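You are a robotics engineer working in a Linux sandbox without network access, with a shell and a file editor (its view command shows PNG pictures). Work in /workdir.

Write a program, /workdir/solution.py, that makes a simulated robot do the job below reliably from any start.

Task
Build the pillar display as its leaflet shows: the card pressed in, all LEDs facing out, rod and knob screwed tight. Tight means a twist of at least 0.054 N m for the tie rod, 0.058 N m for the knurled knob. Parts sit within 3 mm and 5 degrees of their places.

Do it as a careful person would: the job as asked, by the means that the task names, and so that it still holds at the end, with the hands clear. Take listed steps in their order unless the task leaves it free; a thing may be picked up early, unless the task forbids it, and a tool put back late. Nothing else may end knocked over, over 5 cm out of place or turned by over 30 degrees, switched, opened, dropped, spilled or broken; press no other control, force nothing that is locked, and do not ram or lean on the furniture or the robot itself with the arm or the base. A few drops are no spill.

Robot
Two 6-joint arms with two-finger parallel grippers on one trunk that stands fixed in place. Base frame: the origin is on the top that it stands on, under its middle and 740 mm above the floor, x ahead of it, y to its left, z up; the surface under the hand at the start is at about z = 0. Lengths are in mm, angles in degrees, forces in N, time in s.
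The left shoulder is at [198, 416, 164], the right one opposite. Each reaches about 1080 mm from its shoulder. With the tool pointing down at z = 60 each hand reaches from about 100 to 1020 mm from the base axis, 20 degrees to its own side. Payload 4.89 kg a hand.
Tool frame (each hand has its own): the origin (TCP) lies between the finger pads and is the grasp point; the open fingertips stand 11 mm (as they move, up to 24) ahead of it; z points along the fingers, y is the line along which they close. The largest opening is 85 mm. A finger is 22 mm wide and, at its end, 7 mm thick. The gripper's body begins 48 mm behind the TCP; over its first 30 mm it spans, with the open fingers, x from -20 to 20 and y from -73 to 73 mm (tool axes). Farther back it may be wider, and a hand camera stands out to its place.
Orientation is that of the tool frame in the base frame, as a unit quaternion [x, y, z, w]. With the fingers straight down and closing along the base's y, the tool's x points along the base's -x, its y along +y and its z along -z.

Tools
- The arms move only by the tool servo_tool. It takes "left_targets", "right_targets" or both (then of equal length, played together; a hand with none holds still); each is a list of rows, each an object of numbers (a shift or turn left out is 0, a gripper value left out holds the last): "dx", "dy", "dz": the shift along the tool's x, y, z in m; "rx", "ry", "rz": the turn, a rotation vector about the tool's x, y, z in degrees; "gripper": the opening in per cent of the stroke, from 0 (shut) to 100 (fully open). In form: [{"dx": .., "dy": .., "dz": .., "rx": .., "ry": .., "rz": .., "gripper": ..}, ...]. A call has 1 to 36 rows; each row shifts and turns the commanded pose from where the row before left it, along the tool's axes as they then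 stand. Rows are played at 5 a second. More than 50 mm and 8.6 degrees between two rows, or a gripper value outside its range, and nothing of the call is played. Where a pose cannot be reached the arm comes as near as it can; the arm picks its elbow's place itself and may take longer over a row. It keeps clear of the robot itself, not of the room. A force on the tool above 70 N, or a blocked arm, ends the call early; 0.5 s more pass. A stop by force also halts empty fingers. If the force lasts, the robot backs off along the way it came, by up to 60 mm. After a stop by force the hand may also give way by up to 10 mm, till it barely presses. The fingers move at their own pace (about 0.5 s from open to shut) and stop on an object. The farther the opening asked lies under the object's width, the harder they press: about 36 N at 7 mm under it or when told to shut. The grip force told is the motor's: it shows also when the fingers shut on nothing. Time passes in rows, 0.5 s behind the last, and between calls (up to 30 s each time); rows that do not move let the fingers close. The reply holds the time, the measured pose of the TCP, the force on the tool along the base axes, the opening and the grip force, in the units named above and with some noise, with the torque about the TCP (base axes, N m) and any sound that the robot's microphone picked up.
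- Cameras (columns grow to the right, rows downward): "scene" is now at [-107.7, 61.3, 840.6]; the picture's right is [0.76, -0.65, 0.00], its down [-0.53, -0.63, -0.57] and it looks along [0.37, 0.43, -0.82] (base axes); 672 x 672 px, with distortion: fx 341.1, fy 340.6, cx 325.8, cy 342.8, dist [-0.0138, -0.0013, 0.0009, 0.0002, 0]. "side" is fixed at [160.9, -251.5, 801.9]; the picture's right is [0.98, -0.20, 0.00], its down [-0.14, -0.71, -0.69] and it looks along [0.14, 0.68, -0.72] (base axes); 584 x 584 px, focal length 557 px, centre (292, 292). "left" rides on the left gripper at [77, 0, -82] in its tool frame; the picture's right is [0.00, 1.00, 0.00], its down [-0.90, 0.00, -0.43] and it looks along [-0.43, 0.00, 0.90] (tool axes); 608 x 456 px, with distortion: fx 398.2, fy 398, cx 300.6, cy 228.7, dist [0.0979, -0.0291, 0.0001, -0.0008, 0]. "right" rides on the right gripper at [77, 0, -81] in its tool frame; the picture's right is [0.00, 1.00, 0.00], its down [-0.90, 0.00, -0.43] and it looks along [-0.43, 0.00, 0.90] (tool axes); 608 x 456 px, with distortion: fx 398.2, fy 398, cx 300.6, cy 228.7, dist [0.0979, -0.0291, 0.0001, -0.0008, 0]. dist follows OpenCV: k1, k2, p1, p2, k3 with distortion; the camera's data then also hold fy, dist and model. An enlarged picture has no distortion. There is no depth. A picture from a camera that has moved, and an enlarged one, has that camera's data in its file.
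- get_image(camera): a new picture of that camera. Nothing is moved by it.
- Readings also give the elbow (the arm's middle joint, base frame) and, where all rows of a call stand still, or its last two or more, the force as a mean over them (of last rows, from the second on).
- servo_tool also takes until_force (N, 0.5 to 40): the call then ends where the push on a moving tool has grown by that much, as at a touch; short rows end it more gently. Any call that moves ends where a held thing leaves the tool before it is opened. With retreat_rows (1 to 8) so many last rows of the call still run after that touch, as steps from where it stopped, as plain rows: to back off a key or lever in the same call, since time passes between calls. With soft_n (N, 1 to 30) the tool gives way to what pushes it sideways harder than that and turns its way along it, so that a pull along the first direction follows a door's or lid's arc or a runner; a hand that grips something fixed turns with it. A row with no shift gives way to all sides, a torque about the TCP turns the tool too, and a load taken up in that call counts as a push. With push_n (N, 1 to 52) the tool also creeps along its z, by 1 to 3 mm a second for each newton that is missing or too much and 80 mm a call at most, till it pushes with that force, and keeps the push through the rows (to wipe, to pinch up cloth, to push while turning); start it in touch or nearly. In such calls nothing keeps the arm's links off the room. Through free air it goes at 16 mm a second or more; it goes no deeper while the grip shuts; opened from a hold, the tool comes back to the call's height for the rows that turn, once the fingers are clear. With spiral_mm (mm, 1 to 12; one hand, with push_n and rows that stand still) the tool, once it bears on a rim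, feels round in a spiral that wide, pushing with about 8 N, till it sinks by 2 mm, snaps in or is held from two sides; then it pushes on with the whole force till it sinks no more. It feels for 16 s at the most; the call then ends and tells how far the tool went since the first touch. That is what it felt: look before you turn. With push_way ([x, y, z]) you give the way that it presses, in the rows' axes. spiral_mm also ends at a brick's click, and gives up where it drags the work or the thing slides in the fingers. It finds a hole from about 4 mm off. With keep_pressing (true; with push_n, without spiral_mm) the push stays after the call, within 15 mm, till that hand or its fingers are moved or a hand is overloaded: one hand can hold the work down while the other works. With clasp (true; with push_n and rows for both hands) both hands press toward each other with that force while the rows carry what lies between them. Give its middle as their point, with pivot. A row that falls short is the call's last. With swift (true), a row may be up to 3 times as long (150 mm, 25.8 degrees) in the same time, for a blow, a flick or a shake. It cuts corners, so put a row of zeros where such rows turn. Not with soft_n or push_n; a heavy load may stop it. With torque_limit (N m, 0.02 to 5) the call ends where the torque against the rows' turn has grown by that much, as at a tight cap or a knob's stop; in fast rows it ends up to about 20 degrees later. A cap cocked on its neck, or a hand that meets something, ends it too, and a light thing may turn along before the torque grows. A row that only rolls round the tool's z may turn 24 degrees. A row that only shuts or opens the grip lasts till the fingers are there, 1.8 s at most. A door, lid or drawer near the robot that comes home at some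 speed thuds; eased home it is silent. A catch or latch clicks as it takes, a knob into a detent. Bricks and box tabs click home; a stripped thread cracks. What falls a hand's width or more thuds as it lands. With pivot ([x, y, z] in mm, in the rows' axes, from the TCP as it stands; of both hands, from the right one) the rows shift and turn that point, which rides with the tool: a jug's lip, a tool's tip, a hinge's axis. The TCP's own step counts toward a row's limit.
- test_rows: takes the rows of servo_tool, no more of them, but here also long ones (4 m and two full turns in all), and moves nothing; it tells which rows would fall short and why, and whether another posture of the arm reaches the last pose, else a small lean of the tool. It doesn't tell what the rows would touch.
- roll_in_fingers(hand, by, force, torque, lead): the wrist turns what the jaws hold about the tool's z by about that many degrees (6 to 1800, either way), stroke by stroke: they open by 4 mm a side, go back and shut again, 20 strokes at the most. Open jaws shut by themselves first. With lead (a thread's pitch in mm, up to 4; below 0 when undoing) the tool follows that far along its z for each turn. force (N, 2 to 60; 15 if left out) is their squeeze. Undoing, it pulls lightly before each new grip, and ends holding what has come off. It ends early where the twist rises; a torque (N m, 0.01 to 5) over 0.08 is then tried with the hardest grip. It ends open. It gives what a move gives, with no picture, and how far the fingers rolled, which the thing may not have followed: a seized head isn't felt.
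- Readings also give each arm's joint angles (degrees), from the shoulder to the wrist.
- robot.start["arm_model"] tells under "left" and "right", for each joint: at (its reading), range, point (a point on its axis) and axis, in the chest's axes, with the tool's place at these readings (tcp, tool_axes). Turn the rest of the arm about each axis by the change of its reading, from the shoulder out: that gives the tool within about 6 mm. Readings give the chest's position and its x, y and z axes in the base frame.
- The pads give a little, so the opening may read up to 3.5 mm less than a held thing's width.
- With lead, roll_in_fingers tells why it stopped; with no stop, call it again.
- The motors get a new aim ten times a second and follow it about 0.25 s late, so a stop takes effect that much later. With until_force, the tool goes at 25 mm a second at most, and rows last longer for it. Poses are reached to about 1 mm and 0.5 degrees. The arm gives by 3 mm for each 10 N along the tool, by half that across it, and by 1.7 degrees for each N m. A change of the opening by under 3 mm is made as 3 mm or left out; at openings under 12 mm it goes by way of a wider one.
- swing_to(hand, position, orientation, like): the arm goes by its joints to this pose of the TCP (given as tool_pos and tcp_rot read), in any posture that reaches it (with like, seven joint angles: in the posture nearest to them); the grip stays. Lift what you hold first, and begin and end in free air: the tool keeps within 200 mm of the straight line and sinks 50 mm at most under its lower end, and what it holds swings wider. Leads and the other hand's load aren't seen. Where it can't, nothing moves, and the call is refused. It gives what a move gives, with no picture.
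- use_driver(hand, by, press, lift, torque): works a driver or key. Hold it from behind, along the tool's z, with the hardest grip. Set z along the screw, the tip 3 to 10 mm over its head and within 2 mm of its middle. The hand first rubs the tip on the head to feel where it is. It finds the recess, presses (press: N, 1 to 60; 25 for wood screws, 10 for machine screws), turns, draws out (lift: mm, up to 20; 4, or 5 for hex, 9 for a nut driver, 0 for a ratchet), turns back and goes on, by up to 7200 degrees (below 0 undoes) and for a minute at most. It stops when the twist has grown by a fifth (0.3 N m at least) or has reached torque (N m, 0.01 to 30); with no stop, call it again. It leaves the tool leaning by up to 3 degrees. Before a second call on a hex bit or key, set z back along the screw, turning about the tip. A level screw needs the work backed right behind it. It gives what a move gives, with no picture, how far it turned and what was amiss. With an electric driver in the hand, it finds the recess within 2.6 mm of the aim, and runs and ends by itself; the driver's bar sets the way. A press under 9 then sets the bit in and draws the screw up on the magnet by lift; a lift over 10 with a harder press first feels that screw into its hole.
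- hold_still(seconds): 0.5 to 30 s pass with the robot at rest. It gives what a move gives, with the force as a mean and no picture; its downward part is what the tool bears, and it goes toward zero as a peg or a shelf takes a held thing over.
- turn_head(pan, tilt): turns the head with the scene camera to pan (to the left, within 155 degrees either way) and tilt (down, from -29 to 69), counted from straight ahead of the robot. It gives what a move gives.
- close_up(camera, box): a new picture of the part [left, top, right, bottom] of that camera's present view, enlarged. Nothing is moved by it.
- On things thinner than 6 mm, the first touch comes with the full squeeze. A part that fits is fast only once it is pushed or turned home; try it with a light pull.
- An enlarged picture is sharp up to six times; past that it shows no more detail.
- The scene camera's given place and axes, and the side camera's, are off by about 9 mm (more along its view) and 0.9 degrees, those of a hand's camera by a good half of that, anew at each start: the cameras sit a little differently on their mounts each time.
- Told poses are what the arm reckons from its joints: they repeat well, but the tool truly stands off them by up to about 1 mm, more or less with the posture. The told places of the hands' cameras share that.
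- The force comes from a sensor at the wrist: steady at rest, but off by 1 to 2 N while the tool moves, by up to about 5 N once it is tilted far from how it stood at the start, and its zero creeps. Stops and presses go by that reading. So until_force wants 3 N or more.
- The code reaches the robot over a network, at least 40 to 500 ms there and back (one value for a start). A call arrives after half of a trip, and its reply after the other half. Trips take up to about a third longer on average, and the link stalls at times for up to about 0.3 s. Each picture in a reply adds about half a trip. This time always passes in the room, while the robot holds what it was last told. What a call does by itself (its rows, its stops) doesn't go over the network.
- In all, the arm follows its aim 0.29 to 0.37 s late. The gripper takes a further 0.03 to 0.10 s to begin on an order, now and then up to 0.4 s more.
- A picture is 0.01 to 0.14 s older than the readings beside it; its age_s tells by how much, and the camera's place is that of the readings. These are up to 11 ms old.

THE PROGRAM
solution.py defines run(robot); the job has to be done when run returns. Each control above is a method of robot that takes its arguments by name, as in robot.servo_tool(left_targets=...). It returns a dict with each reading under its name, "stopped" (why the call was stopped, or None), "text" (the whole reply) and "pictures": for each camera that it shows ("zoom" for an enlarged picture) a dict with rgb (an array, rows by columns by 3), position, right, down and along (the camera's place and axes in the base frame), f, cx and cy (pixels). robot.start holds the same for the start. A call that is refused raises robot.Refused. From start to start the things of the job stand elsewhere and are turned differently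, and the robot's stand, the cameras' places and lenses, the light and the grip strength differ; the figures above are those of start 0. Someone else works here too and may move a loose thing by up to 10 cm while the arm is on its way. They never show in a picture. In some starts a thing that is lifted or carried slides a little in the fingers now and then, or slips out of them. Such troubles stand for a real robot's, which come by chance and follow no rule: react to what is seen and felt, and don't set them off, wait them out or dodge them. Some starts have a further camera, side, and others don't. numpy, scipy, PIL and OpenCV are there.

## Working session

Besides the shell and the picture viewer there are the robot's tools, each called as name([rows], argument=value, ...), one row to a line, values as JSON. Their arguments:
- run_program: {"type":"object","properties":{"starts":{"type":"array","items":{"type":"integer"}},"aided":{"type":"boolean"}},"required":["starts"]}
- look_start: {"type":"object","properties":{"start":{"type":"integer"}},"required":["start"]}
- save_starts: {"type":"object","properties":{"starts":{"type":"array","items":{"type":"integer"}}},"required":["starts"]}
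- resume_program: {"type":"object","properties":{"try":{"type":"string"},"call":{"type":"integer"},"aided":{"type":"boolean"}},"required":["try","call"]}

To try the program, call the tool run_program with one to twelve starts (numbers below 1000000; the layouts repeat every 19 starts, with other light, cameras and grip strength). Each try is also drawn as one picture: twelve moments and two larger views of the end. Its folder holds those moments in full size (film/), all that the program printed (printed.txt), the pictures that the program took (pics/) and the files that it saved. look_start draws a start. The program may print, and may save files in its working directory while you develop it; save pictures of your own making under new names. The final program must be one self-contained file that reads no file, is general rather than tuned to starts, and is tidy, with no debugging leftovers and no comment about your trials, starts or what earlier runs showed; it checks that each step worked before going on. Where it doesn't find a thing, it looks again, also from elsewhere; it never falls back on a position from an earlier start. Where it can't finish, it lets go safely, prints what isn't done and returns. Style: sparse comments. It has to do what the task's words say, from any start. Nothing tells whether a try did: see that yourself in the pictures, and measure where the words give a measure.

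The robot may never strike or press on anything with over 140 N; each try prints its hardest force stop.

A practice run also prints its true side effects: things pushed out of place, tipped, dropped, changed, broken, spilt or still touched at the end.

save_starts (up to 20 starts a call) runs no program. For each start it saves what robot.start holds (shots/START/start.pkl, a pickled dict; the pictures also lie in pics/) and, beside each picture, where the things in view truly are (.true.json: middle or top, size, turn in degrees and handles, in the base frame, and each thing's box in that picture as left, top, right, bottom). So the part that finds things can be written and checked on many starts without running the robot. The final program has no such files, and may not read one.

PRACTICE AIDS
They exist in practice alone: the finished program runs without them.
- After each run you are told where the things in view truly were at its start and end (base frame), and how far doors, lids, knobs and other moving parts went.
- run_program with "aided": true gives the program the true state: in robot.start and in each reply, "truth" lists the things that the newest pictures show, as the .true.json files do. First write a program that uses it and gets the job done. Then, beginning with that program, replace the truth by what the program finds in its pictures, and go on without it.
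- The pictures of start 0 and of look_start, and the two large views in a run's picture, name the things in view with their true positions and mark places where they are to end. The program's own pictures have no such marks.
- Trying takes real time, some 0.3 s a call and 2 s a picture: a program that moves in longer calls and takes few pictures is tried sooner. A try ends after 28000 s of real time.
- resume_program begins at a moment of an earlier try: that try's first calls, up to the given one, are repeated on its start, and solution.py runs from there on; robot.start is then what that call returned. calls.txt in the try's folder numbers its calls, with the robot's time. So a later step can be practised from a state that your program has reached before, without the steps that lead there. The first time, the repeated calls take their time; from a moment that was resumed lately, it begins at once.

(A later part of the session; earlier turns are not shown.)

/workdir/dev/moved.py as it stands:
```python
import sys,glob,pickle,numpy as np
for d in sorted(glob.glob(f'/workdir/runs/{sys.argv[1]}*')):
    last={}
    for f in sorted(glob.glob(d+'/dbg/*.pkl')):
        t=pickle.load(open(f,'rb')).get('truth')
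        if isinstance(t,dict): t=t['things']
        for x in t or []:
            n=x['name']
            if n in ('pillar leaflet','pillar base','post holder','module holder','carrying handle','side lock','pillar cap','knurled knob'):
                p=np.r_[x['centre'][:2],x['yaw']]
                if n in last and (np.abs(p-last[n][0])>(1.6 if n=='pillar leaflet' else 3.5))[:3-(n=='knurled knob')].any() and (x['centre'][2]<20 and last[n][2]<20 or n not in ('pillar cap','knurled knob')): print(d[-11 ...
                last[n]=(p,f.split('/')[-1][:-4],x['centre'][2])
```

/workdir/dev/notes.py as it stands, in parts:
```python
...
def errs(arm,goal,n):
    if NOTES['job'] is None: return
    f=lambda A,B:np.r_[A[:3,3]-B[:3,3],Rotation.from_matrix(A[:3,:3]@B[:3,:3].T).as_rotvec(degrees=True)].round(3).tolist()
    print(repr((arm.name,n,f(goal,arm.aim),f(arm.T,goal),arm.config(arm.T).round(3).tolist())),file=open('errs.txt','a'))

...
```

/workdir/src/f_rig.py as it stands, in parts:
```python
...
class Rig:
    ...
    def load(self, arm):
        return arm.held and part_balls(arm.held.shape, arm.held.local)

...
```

run_program(starts=[73,64,75], aided=true)

```text
start 73: the program ran to its end; ended at 198 s after 80 calls; force stops 0; side effects: none; picture: runs/039_start73/film.png
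truly, at the start (base frame, mm): pillar base middle [252.0, -52.0, 21.0], turned 79.0 degrees; corner post middle [307.0, 201.0, 75.0], turned -130.0 degrees; corner post middle [272.0, 159.0, 75.0], turned -130.0 degrees; corner post middle [356.0, 160.0, 75.0], turned -130.0 degrees; corner post middle [321.0, 118.0, 75.0], turned -130.0 degrees; narrow led module middle [206.0, -206.0, 64.0], turned -104.0 degrees; narrow led module middle [259.0, -219.0, 64.0], turned -104.0 degrees; narrow led module middle [311.0, -232.0, 64.0], turned -104.0 degrees; narrow led module middle [364.0, -245.0, 64.0], turned -104.0 degrees; pillar cap middle [414.0, -379.0, 13.0], turned -179.0 degrees; player card middle [286.0, 76.0, 34.0], turned -130.0 degrees; tie rod middle [235.0, 120.0, 83.0], turned -130.0 degrees; knurled knob middle [371.0, -75.0, 9.0], turned -19.0 degrees; pillar leaflet middle [536.0, 0.0, 133.0], turned -89.0 degrees; carrying handle middle [421.0, -570.0, 26.0], turned -90.0 degrees; side lock middle [359.0, -538.0, 16.0], turned -90.0 degrees
truly, at the end (base frame, mm): pillar base middle [252.0, -52.0, 21.0], turned 79.0 degrees; corner post middle [307.0, 201.0, 75.0], turned -130.0 degrees; corner post middle [272.0, 159.0, 75.0], turned -130.0 degrees; corner post middle [356.0, 160.0, 75.0], turned -130.0 degrees; corner post middle [321.0, 118.0, 75.0], turned -130.0 degrees; narrow led module middle [206.0, -206.0, 64.0], turned -104.0 degrees; narrow led module middle [259.0, -219.0, 64.0], turned -104.0 degrees; narrow led module middle [311.0, -232.0, 64.0], turned -104.0 degrees; narrow led module middle [364.0, -245.0, 64.0], turned -104.0 degrees; pillar cap middle [414.0, -379.0, 13.0], turned -179.0 degrees; player card middle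 [235.0, -49.0, 65.0], turned 78.0 degrees; tie rod middle [235.0, 120.0, 83.0], turned -130.0 degrees; knurled knob middle [371.0, -75.0, 9.0], turned -19.0 degrees; module holder middle [285.0, -226.0, 14.0], turned -104.0 degrees; post holder middle [296.0, 139.0, 14.0], turned -130.0 degrees; pillar leaflet middle [536.0, 0.0, 133.0], turned -89.0 degrees
built

start 64: the program ran to its end; ended at 330 s after 139 calls; force stops 0; side effects: none; picture: runs/039_start64/film.png
truly, at the start (base frame, mm): pillar base middle [418.0, -95.0, 21.0], turned 78.0 degrees; corner post middle [290.0, 220.0, 75.0], turned -76.0 degrees; corner post middle [303.0, 167.0, 75.0], turned -76.0 degrees; corner post middle [352.0, 236.0, 75.0], turned -76.0 degrees; corner post middle [366.0, 182.0, 75.0], turned -76.0 degrees; narrow led module middle [219.0, -266.0, 64.0], turned -82.0 degrees; narrow led module middle [273.0, -258.0, 64.0], turned -82.0 degrees; narrow led module middle [326.0, -250.0, 64.0], turned -82.0 degrees; narrow led module middle [380.0, -242.0, 64.0], turned -82.0 degrees; pillar cap middle [261.0, -435.0, 13.0], turned 17.0 degrees; player card middle [379.0, 129.0, 34.0], turned -76.0 degrees; tie rod middle [313.0, 115.0, 83.0], turned -76.0 degrees; knurled knob middle [181.0, -73.0, 9.0], turned 85.0 degrees; pillar leaflet middle [620.0, -73.0, 133.0], turned -90.0 degrees; side lock middle [409.0, -588.0, 16.0], turned -90.0 degrees; carrying handle middle [471.0, -620.0, 26.0], turned -90.0 degrees
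truly, at the end (base frame, mm): pillar base middle [418.0, -95.0, 21.0], turned 78.0 degrees; corner post middle [291.0, 220.0, 75.0], turned -75.0 degrees; corner post middle [304.0, 167.0, 75.0], turned -75.0 degrees; corner post middle [352.0, 236.0, 75.0], turned -75.0 degrees; corner post middle [366.0, 183.0, 75.0], turned -76.0 degrees; narrow led module middle [237.0, -292.0, 64.0], turned -73.0 degrees; narrow led module middle [289.0, -276.0, 64.0], turned -73.0 degrees; narrow led module middle [340.0, -260.0, 64.0], turned -73.0 degrees; narrow led module middle [392.0, -244.0, 64.0], turned -73.0 degrees; pillar cap middle [261.0, -435.0, 13.0], turned 17.0 degrees; player card middle [405.0, -95.0, 43.0], turned 75.0 degrees; tie rod middle [315.0, 116.0, 83.0], turned -75.0 degrees; knurled knob middle [181.0, -73.0, 9.0], turned 85.0 degrees; pillar leaflet middle [620.0, -73.0, 133.0], turned -90.0 degrees; module holder middle [315.0, -268.0, 14.0], turned -73.0 degrees; post holder middle [335.0, 175.0, 14.0], turned -75.0 degrees
built

start 75: the program ran to its end; ended at 186 s after 73 calls; force stops 0; side effects: none; picture: runs/039_start75/film.png
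truly, at the start (base frame, mm): pillar base middle [390.0, 468.0, 21.0], turned 73.0 degrees; corner post middle [422.0, 743.0, 75.0], turned -106.0 degrees; corner post middle [407.0, 690.0, 75.0], turned -106.0 degrees; corner post middle [483.0, 726.0, 75.0], turned -106.0 degrees; corner post middle [468.0, 673.0, 75.0], turned -106.0 degrees; narrow led module middle [253.0, 302.0, 64.0], turned -93.0 degrees; narrow led module middle [307.0, 299.0, 64.0], turned -93.0 degrees; narrow led module middle [361.0, 296.0, 64.0], turned -93.0 degrees; narrow led module middle [414.0, 293.0, 64.0], turned -93.0 degrees; pillar cap middle [374.0, 116.0, 13.0], turned 78.0 degrees; player card middle [454.0, 620.0, 34.0], turned -106.0 degrees; tie rod middle [390.0, 639.0, 83.0], turned -106.0 degrees; knurled knob middle [222.0, 97.0, 9.0], turned 0.0 degrees; pillar leaflet middle [624.0, 490.0, 133.0], turned -90.0 degrees; carrying handle middle [471.0, -70.0, 26.0], turned -90.0 degrees; side lock middle [409.0, -38.0, 16.0], turned -90.0 degrees
truly, at the end (base frame, mm): pillar base middle [390.0, 468.0, 21.0], turned 73.0 degrees; corner post middle [422.0, 743.0, 75.0], turned -105.0 degrees; corner post middle [407.0, 690.0, 75.0], turned -105.0 degrees; corner post middle [483.0, 726.0, 75.0], turned -105.0 degrees; corner post middle [469.0, 673.0, 75.0], turned -105.0 degrees; narrow led module middle [253.0, 302.0, 64.0], turned -93.0 degrees; narrow led module middle [307.0, 299.0, 64.0], turned -93.0 degrees; narrow led module middle [361.0, 296.0, 64.0], turned -93.0 degrees; narrow led module middle [414.0, 293.0, 64.0], turned -93.0 degrees; pillar cap middle [374.0, 116.0, 13.0], turned 78.0 degrees; player card middle [374.0, 473.0, 65.0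], turned 73.0 degrees; tie rod middle [390.0, 640.0, 83.0], turned -105.0 degrees; knurled knob middle [222.0, 97.0, 9.0], turned 0.0 degrees; pillar leaflet middle [624.0, 490.0, 133.0], turned -90.0 degrees; module holder middle [334.0, 297.0, 14.0], turned -93.0 degrees; post holder middle [438.0, 681.0, 14.0], turned -105.0 degrees
built
```

```bash
cd /workdir && for s in 73 75 64; do echo == $s; awk '/choose card/{f=1} f' runs/039_start$s/log.txt | grep -v orient | cut -c1-140; done; python3 dev/moved.py 039
```

```text
== 73
134 choose card right 4.0 base [ 0. 17. 36.] 7 22
139 look holder n=85 s=0.91 [ 0.29 -0.19 -0.27  0.    0.    0.01] #10
144 pin card 0.00 [-1.86 -0.28 -0.1  -1.04  0.11  0.05] TRUE [ 1.2 -0.1  0.9] tilt 1 n=124 s=0.78 [-1.81  0.15 -0.11 -1.04  0.11  0.05] #11
150 seize card False 7.3 [ 0.04 -0.28 -0.5   0.06 -0.01 -0.05] [ 0.95 -0.11  0.92]
152 hand card 1 [ 0.28  0.02  0.4   0.   -0.22  0.  ] TRUE [ 1.6  0.1 -0. ] tilt 1 n=95 s=0.00 [0. 0. 0. 0. 0. 0.] #12
161 look base n=205 s=0.85 [ 0.79 -0.17  0.63  0.    0.    0.05] #13
161 hand card 1 [ 0.27  0.   -0.04 -0.   -0.15 -0.  ] TRUE [ 0.2 -0.1  0.2] tilt 0 n=94 s=0.00 [0. 0. 0. 0. 0. 0.] #14
166 over card [0 0] [-0.23  0.57 11.46  0.06 -0.06  0.14]
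169 touch card True [ 0.    0.52  5.56  0.08 -0.07  0.22] [-0.7 -0.6  0.4] TRUE [ -0.3 -22.   37.8] tilt 0
169 there base n=189 s=0.80 [-0.48  0.29 -0.12 -0.26 -0.18  0.04] #15
170 card 8 5.6 None [-0.7 -0.8  0.8]
173 over card [1.8 0. ] [-0.01 -0.3   8.26 -0.03 -0.07 -0.34]
176 touch card True [ 1.96 -0.57  5.76 -0.01 -0.08 -0.25] [-0.5 -0.6  0.1] TRUE [-0.6  0.7 -0.4] tilt 0
177 card 8 5.8 None [-0.4 -0.5  0.3]
179 over card [-1.8  0. ] [ 0.01  0.28  8.67 -0.02  0.01  0.15]
181 touch card True [-1.54  0.42  1.86  0.01 -0.16  0.24] [ 0.   1.2 -4.6] TRUE [ 3.  -0.2  3.5] tilt 0
182 card 8 0.8 None [-0.5  0.4 -3.5]
186 shield 2.1
189 card 32 -3.6 snap [-1.2 -0.2  0.7]
192 card -3.6 [-1.1 -0.7  0.4]
== 75
107 choose card left 4.1 base [ 0. 17. 36.] 7 22
114 look holder n=74 s=0.95 [ 0.2  -0.09 -0.22  0.    0.   -0.02] #8
120 pin card 0.00 [-1.18  0.59 -0.   -0.49  0.11 -0.02] TRUE [ 0.7 -0.9  0.7] tilt 1 n=131 s=0.84 [-1.14  0.79 -0.   -0.49  0.11 -0.02] #9
127 seize card False 7.2 [ 0.04  0.02  0.32  0.38 -0.16  0.06] [-0.33  1.03 -0.45]
129 hand card 1 [ 0.48  0.01  0.03  0.   -0.34  0.  ] TRUE [0.6 0.1 0.1] tilt 1 n=127 s=0.00 [0. 0. 0. 0. 0. 0.] #10
141 look base n=207 s=0.98 [ 0.18  0.13 -0.05  0.    0.    0.03] #11
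141 hand card 1 [ 0.3  -0.    0.42 -0.   -0.52 -0.  ] TRUE [ 0.9 -0.1  0.3] tilt 0 n=130 s=0.00 [0. 0. 0. 0. 0. 0.] #12
147 over card [0 0] [ 0.53 -0.14 10.83 -0.24 -0.07 -0.05]
150 touch card True [ 0.5  -0.05  6.23 -0.24 -0.07 -0.05] [-0.6 -1.   1.1] TRUE [  0.7 -22.   37.7] tilt 0
150 there base n=192 s=0.85 [-0.11  0.01  0.31 -0.03 -0.08 -0.  ] #13
152 card 8 6.2 None [-0.4 -0.9  1.4]
156 over card [1.8 0. ] [-0.43 -0.52  8.73 -0.24 -0.07 -0.05]
158 touch card True [ 0.94 -0.38  6.63 -0.09 -0.05 -0.09] [-0.5 -0.7  1.3] TRUE [ 0.9  0.7 -0.6] tilt 1
160 card 8 6.5 None [ 0.  -1.5  1.2]
163 over card [-1.8  0. ] [ 0.99  0.18  9.35  0.33  0.1  -0.01]
166 touch card True [-0.83  0.04  3.82  0.27 -0.17 -0.06] [-0.1 -0.4  0.1] TRUE [2.7 0.5 2.2] tilt 1
168 card 8 3.5 None [-0.3 -0.6  0.2]
173 shield 2.0
176 card 32 -1.2 snap [-0.6 -1.2  0.9]
179 card -1.2 [-0.4 -1.1  0.8]
== 64
152 choose card left 7.5 base [ 0. 17. 36.] 7 22
159 cal base n=191 s=0.83 [-2.16 -3.18 -2.14  0.09 -0.27 -0.05] #11
163 cal base n=193 s=0.96 [ 1.   -2.83 -1.48 -0.1   0.06  0.03] #12
167 cal base n=196 s=0.91 [ 1.08 -0.42 -2.18  0.24  0.27 -0.03] #13
171 cal base n=181 s=0.94 [-1.18  2.05 -1.9  -0.04  0.13  0.02] #14
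175 cal base n=207 s=0.91 [-2.64  2.2  -1.87 -0.33  0.27 -0.04] #15
175 eye left 5 [-3.28  1.9  -1.47 -0.06  0.16  0.22 -1.45 -0.45  0.06 -0.18] 0.15
182 look holder n=93 s=0.90 [-0.73 -2.49  1.56  0.    0.   -0.19] #16
188 pin card 0.00 [ 0.18  1.68 -0.34  0.66 -0.11  0.33] TRUE [-0.3 -1.6 -0.7] tilt 1 n=131 s=0.84 [ 0.13  1.4  -0.35  0.66 -0.11  0.33] #17
195 seize card False 7.3 [-0.07  1.05 -0.29 -0.14  0.09 -0.14] [-0.76 -1.8   2.44]
198 hand card 1 [ 0.13 -0.01 -0.79 -0.    0.08  0.  ] TRUE [0.2 0.  0.2] tilt 0 n=93 s=0.00 [0. 0. 0. 0. 0. 0.] #18
207 look base n=206 s=0.96 [ 0.08  0.2   0.54  0.    0.   -0.01] #19
207 hand card 1 [ 0.24  0.01 -0.3  -0.   -0.05  0.  ] TRUE [-0.5 -0.  -0.3] tilt 1 n=93 s=0.00 [0. 0. 0. 0. 0. 0.] #20
214 over card [0 0] [-0.32  0.13 10.98 -0.06  0.1   0.04]
217 touch card True [-0.06 -0.12  4.58 -0.06  0.1   0.04] [-0.3  0.9 -1.5] TRUE [ 38.8 -21.8  37.9] tilt 1
217 there base n=114 s=0.93 [ 0.32  0.06 -0.14 -0.05 -0.05  0.  ] #21
219 card 8 4.6 None [-0.6  0.9 -0.9]
222 over card [1.8 0. ] [ 0.44  0.46  7.46  0.28 -0.2  -0.09]
225 touch card True [ 1.63  0.01  5.37 -0.06 -0.08 -0.03] [-0.7  1.  -1.3] TRUE [-2.3  0.2 -0.9] tilt 0
227 card 8 5.4 None [-0.6  0.8 -1.1]
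230 over card [-1.8  0. ] [ 0.32  0.67  8.27 -0.06 -0.08 -0.03]
233 touch card True [-1.44  0.49  5.67 -0.02 -0.07  0.13] [-0.3  1.4 -1.8] TRUE [ 0.8 -0.2 -1.2] tilt 0
234 card 8 5.5 None [ 0.7  1.7 -2.4]
238 over card [-0.9  1.6] [-0.58  0.03  8.47 -0.06 -0.08 -0.03]
240 touch card True [-1.45  1.59  5.48  0.02  0.01 -0.04] [-0.5  1.5 -1.7] TRUE [ 0.7 -1.3 -1. ] tilt 0
242 card 8 5.3 None [-0.2  2.  -1.5]
245 over card [-0.9 -1.6] [-0.58  0.65  9.29  0.14  0.2  -0.16]
248 touch card True [-1.13 -0.53  5.27  0.   -0.15 -0.2 ] [-1.4  1.4 -1.2] TRUE [ 0.5  0.8 -0.8] tilt 0
250 card 8 5.0 None [-0.9  1.5 -1.3]
253 over card [0.9 1.6] [ 0.33 -0.72  8.67 -0.07 -0.06 -0.12]
256 touch card True [ 0.7   0.02  4.38 -0.24 -0.02  0.33] [ 0.9 -1.2 -1.9] TRUE [-1.4  0.1  0.1] tilt 0
257 card 8 4.3 None [-0.6  0.9 -1.3]
262 shield 2.1
265 card 32 3.5 None [-1.   2.5 -1.3]
268 card 40 2.9 None [-0.96 12.18 38.39]
271 over card [ 0.9 -1.6] [ 0.46 -0.93  7.19 -0.2  -0.25 -0.01]
274 touch card True [ 1.24 -2.56  3.89 -0.23  0.07  0.  ] [ 0.1  1.5 -0.8] TRUE [-2.   2.7  0.6] tilt 0
276 card 8 3.9 None [-0.2  1.1 -1.5]
280 shield 2.1
283 card 32 2.9 None [-1.9  3.  -0.6]
286 card 40 2.1 None [-2.3  3.4 -0.2]
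290 over card [3.6 0. ] [-0.23 -1.24  9.59 -0.65  0.44  0.16]
293 touch card True [ 3.31 -1.32  8.28 -0.22  0.23  0.17] [-0.1  1.  -2.2] TRUE [-4.1  1.5 -3.8] tilt 0
294 card 8 7.0 None [-0.2  0.9 -2.2]
298 over card [-3.6  0. ] [-0.19  0.93 11.59  0.24 -0.15  0.17]
301 touch card True [-3.73 -0.39  7.79  0.15 -0.07  0.19] [-0.3  1.4 -1. ] TRUE [ 3.1  0.7 -3.3] tilt 0
302 card 8 7.9 None [-0.5  1.1 -1.1]
306 over card [2.9 2.1] [-0.33  0.35 10.79 -0.22  0.15 -0.33]
308 touch card True [ 3.24  1.79  0.49 -0.22  0.15 -0.33] [-1.   1.2 -1.4] TRUE [-4.  -1.7  4. ] tilt 0
309 card 8 0.5 None [-1.6  1.4 -0.9]
314 shield 2.1
317 card 32 -2.6 None [ 0.89  0.24 26.18]
320 pull 26.16 4.550000000000001
323 card -2.7 [-1.7  1.8 -1.4]
```

View /workdir/runs/039_start64/film.png

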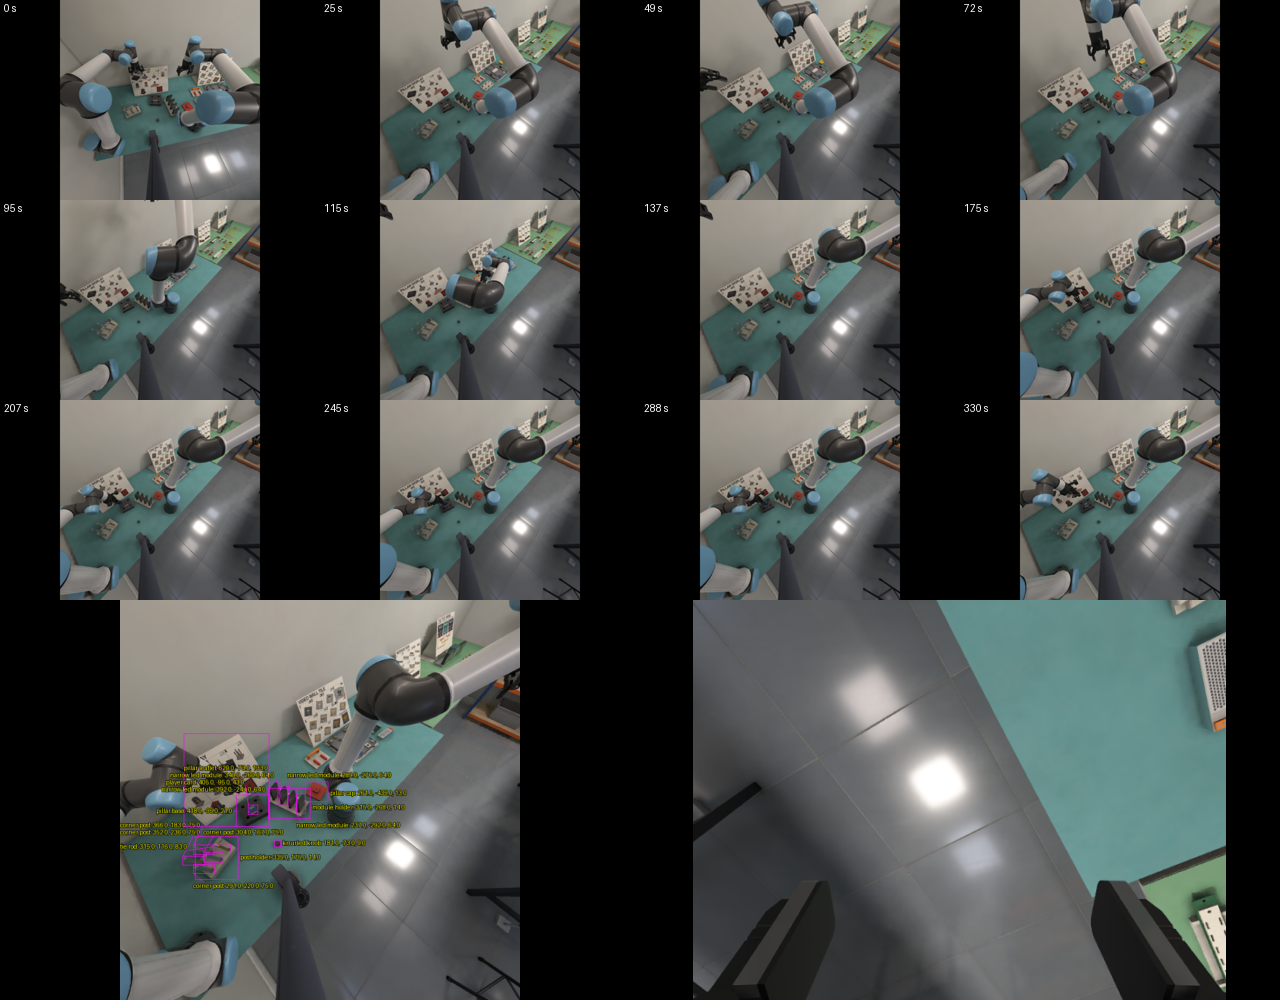

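```bash
cd /workdir && head -22 runs/039_start64/log.txt | grep -v orient | cut -c1-120; awk '$1>60 && $1<165' runs/039_start64/trace.txt | sed 's/{"[a-z]* joints allow[^]]*]/{/' | cut -c1-130; python3 - <<'EOF'
import numpy as np
E=[eval(l) for l in open('/workdir/runs/039_start64/errs.txt')]
for e in E[:24]: print(e[0],e[1],np.round(np.array(e[-1])*[57.3,1,1,57.3,57.3,57.3]))
EOF
cat runs/0*/trace.txt | grep -oE "\b(snap|thud|click|crack|[a-z]+ thud)[a-z, ]*\b" | sort | uniq -c; python3 - <<'EOF'
import glob,pickle
for f in sorted(glob.glob('/workdir/runs/039_start64/dbg/*.pkl')):
    t=pickle.load(open(f,'rb'))['truth']; t=t['things'] if isinstance(t,dict) else t
    print(f[-22:],[(x['centre'][:2],x['yaw']) for x in t if x['name']=='module holder'])
EOF
```

```text
66 survey 10 [  740.   500. -1480.] base 1.24 holder 1.24 rack 0.57 cap 1.32 knob 1.19
77 locate rack [200 150] 0.57 #1
82 locate rack [480 150] 0.57 #2
102 locate rack [ 200 -100] 1.05 #3
102 leaflet [627. -69. -90.]
115 cal cap n=158 s=0.93 [-7.52 -4.01 -0.23 -0.08  0.24  0.1 ] #4
118 cal cap n=126 s=0.88 [-5.14 -5.56  0.84  0.46  0.39  0.06] #5
122 cal cap n=140 s=0.80 [-2.49 -2.48  1.99 -0.25 -0.45 -0.05] #6
126 cal cap n=156 s=0.91 [-1.2   1.59  2.86  0.21 -0.41  0.02] #7
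130 cal cap n=164 s=0.90 [-3.44  2.9   3.31  0.25 -0.34  0.05] #8
130 eye right 5 [-1.13 -2.45  0.48  0.3  -0.25  0.12 -5.69 -0.02  0.12 -0.12] 0.18
143 look rack n=82 s=0.88 [ 0.25 -1.5  -1.14  0.    0.    0.12] #9
152 look holder n=86 s=0.93 [ 2.85  3.65 -1.53  0.    0.   -0.05] #10
152 leaflet [622. -74. -90.]
152 room [0. 0.] [0. 0.]
152 choose card left 7.5 base [ 0. 17. 36.] 7 22
159 cal base n=191 s=0.83 [-2.16 -3.18 -2.14  0.09 -0.27 -0.05] #11
163 cal base n=193 s=0.96 [ 1.   -2.83 -1.48 -0.1   0.06  0.03] #12
65.7 r 9 {} [ 362.2 -355.8  478.2] 85.3 [-0.3, -0.4, 0.3]   {}
71.9 l 9 {} [480.1 286.  397.5] 85.3 [0.3, -0.2, 0.4]   {}
77.3 r 22 {} [187.  128.2 369.6] 85.3 [-0.7, -0.4, 0.2]   {}
82.2 l 9 {} [458.7 163.  369.8] 85.3 [0.8, -0.1, 0.9]   {}
94.9 r 36 {} [ 574.8 -670.9  682.6] 85.3 [1.0, 0.2, -0.2]   {}
98.0 r 11 {} [ 399.3 -959.1  730.8] 85.3 [1.0, -0.9, -0.3]   {, 'the right upper arm leant on something, up to 7 N': ''}
101.6 l 13 {} [187.7 -78.3 370.3] 85.3 [0.9, -0.2, 0.4]   {}
108.5 l 15 {} [451.9 -83.8 729.2] 85.3 [-4.0, 1.6, -3.4]   {}
115.1 r 26 {} [ 275.3 -497.6  170.8] 85.3 [-0.4, -0.2, 0.7]   {}
118.1 r 7 {} [ 248.3 -558.4  325.3] 85.3 [-0.9, -0.3, 0.6]   {}
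122.4 r 14 {} [ 261.8 -489.3  165. ] 85.3 [-0.6, -0.3, 1.2]   {}
126.2 r 10 {} [ 237.9 -539.1  331.7] 85.3 [-0.4, 0.1, 0.3]   {}
130.0 r 10 {} [ 256.9 -521.2  212.5] 85.3 [-0.8, 0.3, 0.5]   {}
136.9 r 24 {} [ -94.3 -955.2  518. ] 85.3 [-0.3, -0.2, 0.0]   {}
143.3 l 27 {} [ 252.3 -228.1  259.6] 85.3 [-0.6, 0.3, 0.1]   {}
151.9 l 32 {} [361.5 224.9 226.1] 85.3 [-0.2, 0.4, 0.0]   {}
158.8 l 18 {} [409.2 -97.5 185.2] 85.3 [-0.4, -0.3, 0.4]   {}
162.6 l 11 {} [ 313.5 -131.6  331.8] 85.3 [-0.7, -0.8, 1.0]   {}
left 14 [-22. 299. 720. -25.  -0.  -0.]
right 8 [-13. 299. 720. -25.  -0.   0.]
left 8 [-22. 420. 720. -15.  27.   0.]
right 6 [-13. 300. 720. -15.  27.   0.]
left 12 [-22. 379. 721. -15. -27.   0.]
right 12 [-14. 299. 721. -15. -26.   0.]
left 7 [-22. 420. 720.   5.  -0.  -0.]
right 9 [-14. 300. 719.   5.  -0.  -0.]
left 9 [ -0. 421. 639.   0.   0.  -0.]
right 22 [ 63. 579. 609.   8.   1.  -3.]
left 9 [-17. 489. 610.   8.   2. -13.]
right 47 [-70. 419. 861. -57.   0.   0.]
left 13 [-61. 530. 610.   8.   0.   1.]
left 15 [-40. 420. 860. -57.  -0.  -0.]
right 26 [-68. 252. 389.  24.   9. -63.]
right 7 [-83. 290. 526.  33.   9. -13.]
right 14 [-72. 215. 388.  21.   9.  32.]
right 10 [-73. 242. 562.  18.   0.  84.]
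right 10 [-72. 245. 437.  22.   5. 112.]
right 24 [-120.  540.  760.   -0.    0.    0.]
left 27 [-64. 637. 499.  -7.   4.  33.]
left 32 [  -6.  334.  466.    3.   -7. -114.]
left 18 [ -45.  607.  426.   -2.    5. -107.]
left 11 [-63. 634. 548.   7.  26. -30.]
      1 one thud
     25 snap
     50 thud
      1 thud, thud
bg/001_locate_rack.pkl []
bg/002_locate_rack.pkl []
bg/003_locate_rack.pkl [([315.0, -268.0], -73.0)]
64/dbg/004_cal_cap.pkl []
64/dbg/005_cal_cap.pkl []
64/dbg/006_cal_cap.pkl []
64/dbg/007_cal_cap.pkl []
64/dbg/008_cal_cap.pkl []
/dbg/009_look_rack.pkl [([315.0, -268.0], -73.0)]
bg/010_look_holder.pkl []
4/dbg/011_cal_base.pkl [([315.0, -268.0], -73.0)]
4/dbg/012_cal_base.pkl [([315.0, -268.0], -73.0)]
4/dbg/013_cal_base.pkl [([315.0, -268.0], -73.0)]
4/dbg/014_cal_base.pkl [([315.0, -268.0], -73.0)]
4/dbg/015_cal_base.pkl [([315.0, -268.0], -73.0)]
bg/016_look_holder.pkl []
4/dbg/017_pin_card.pkl [([315.0, -268.0], -73.0)]
/dbg/018_hand_card.pkl [([315.0, -268.0], -73.0)]
/dbg/019_look_base.pkl [([315.0, -268.0], -73.0)]
/dbg/020_hand_card.pkl [([315.0, -268.0], -73.0)]
dbg/021_there_base.pkl [([315.0, -268.0], -73.0)]
```

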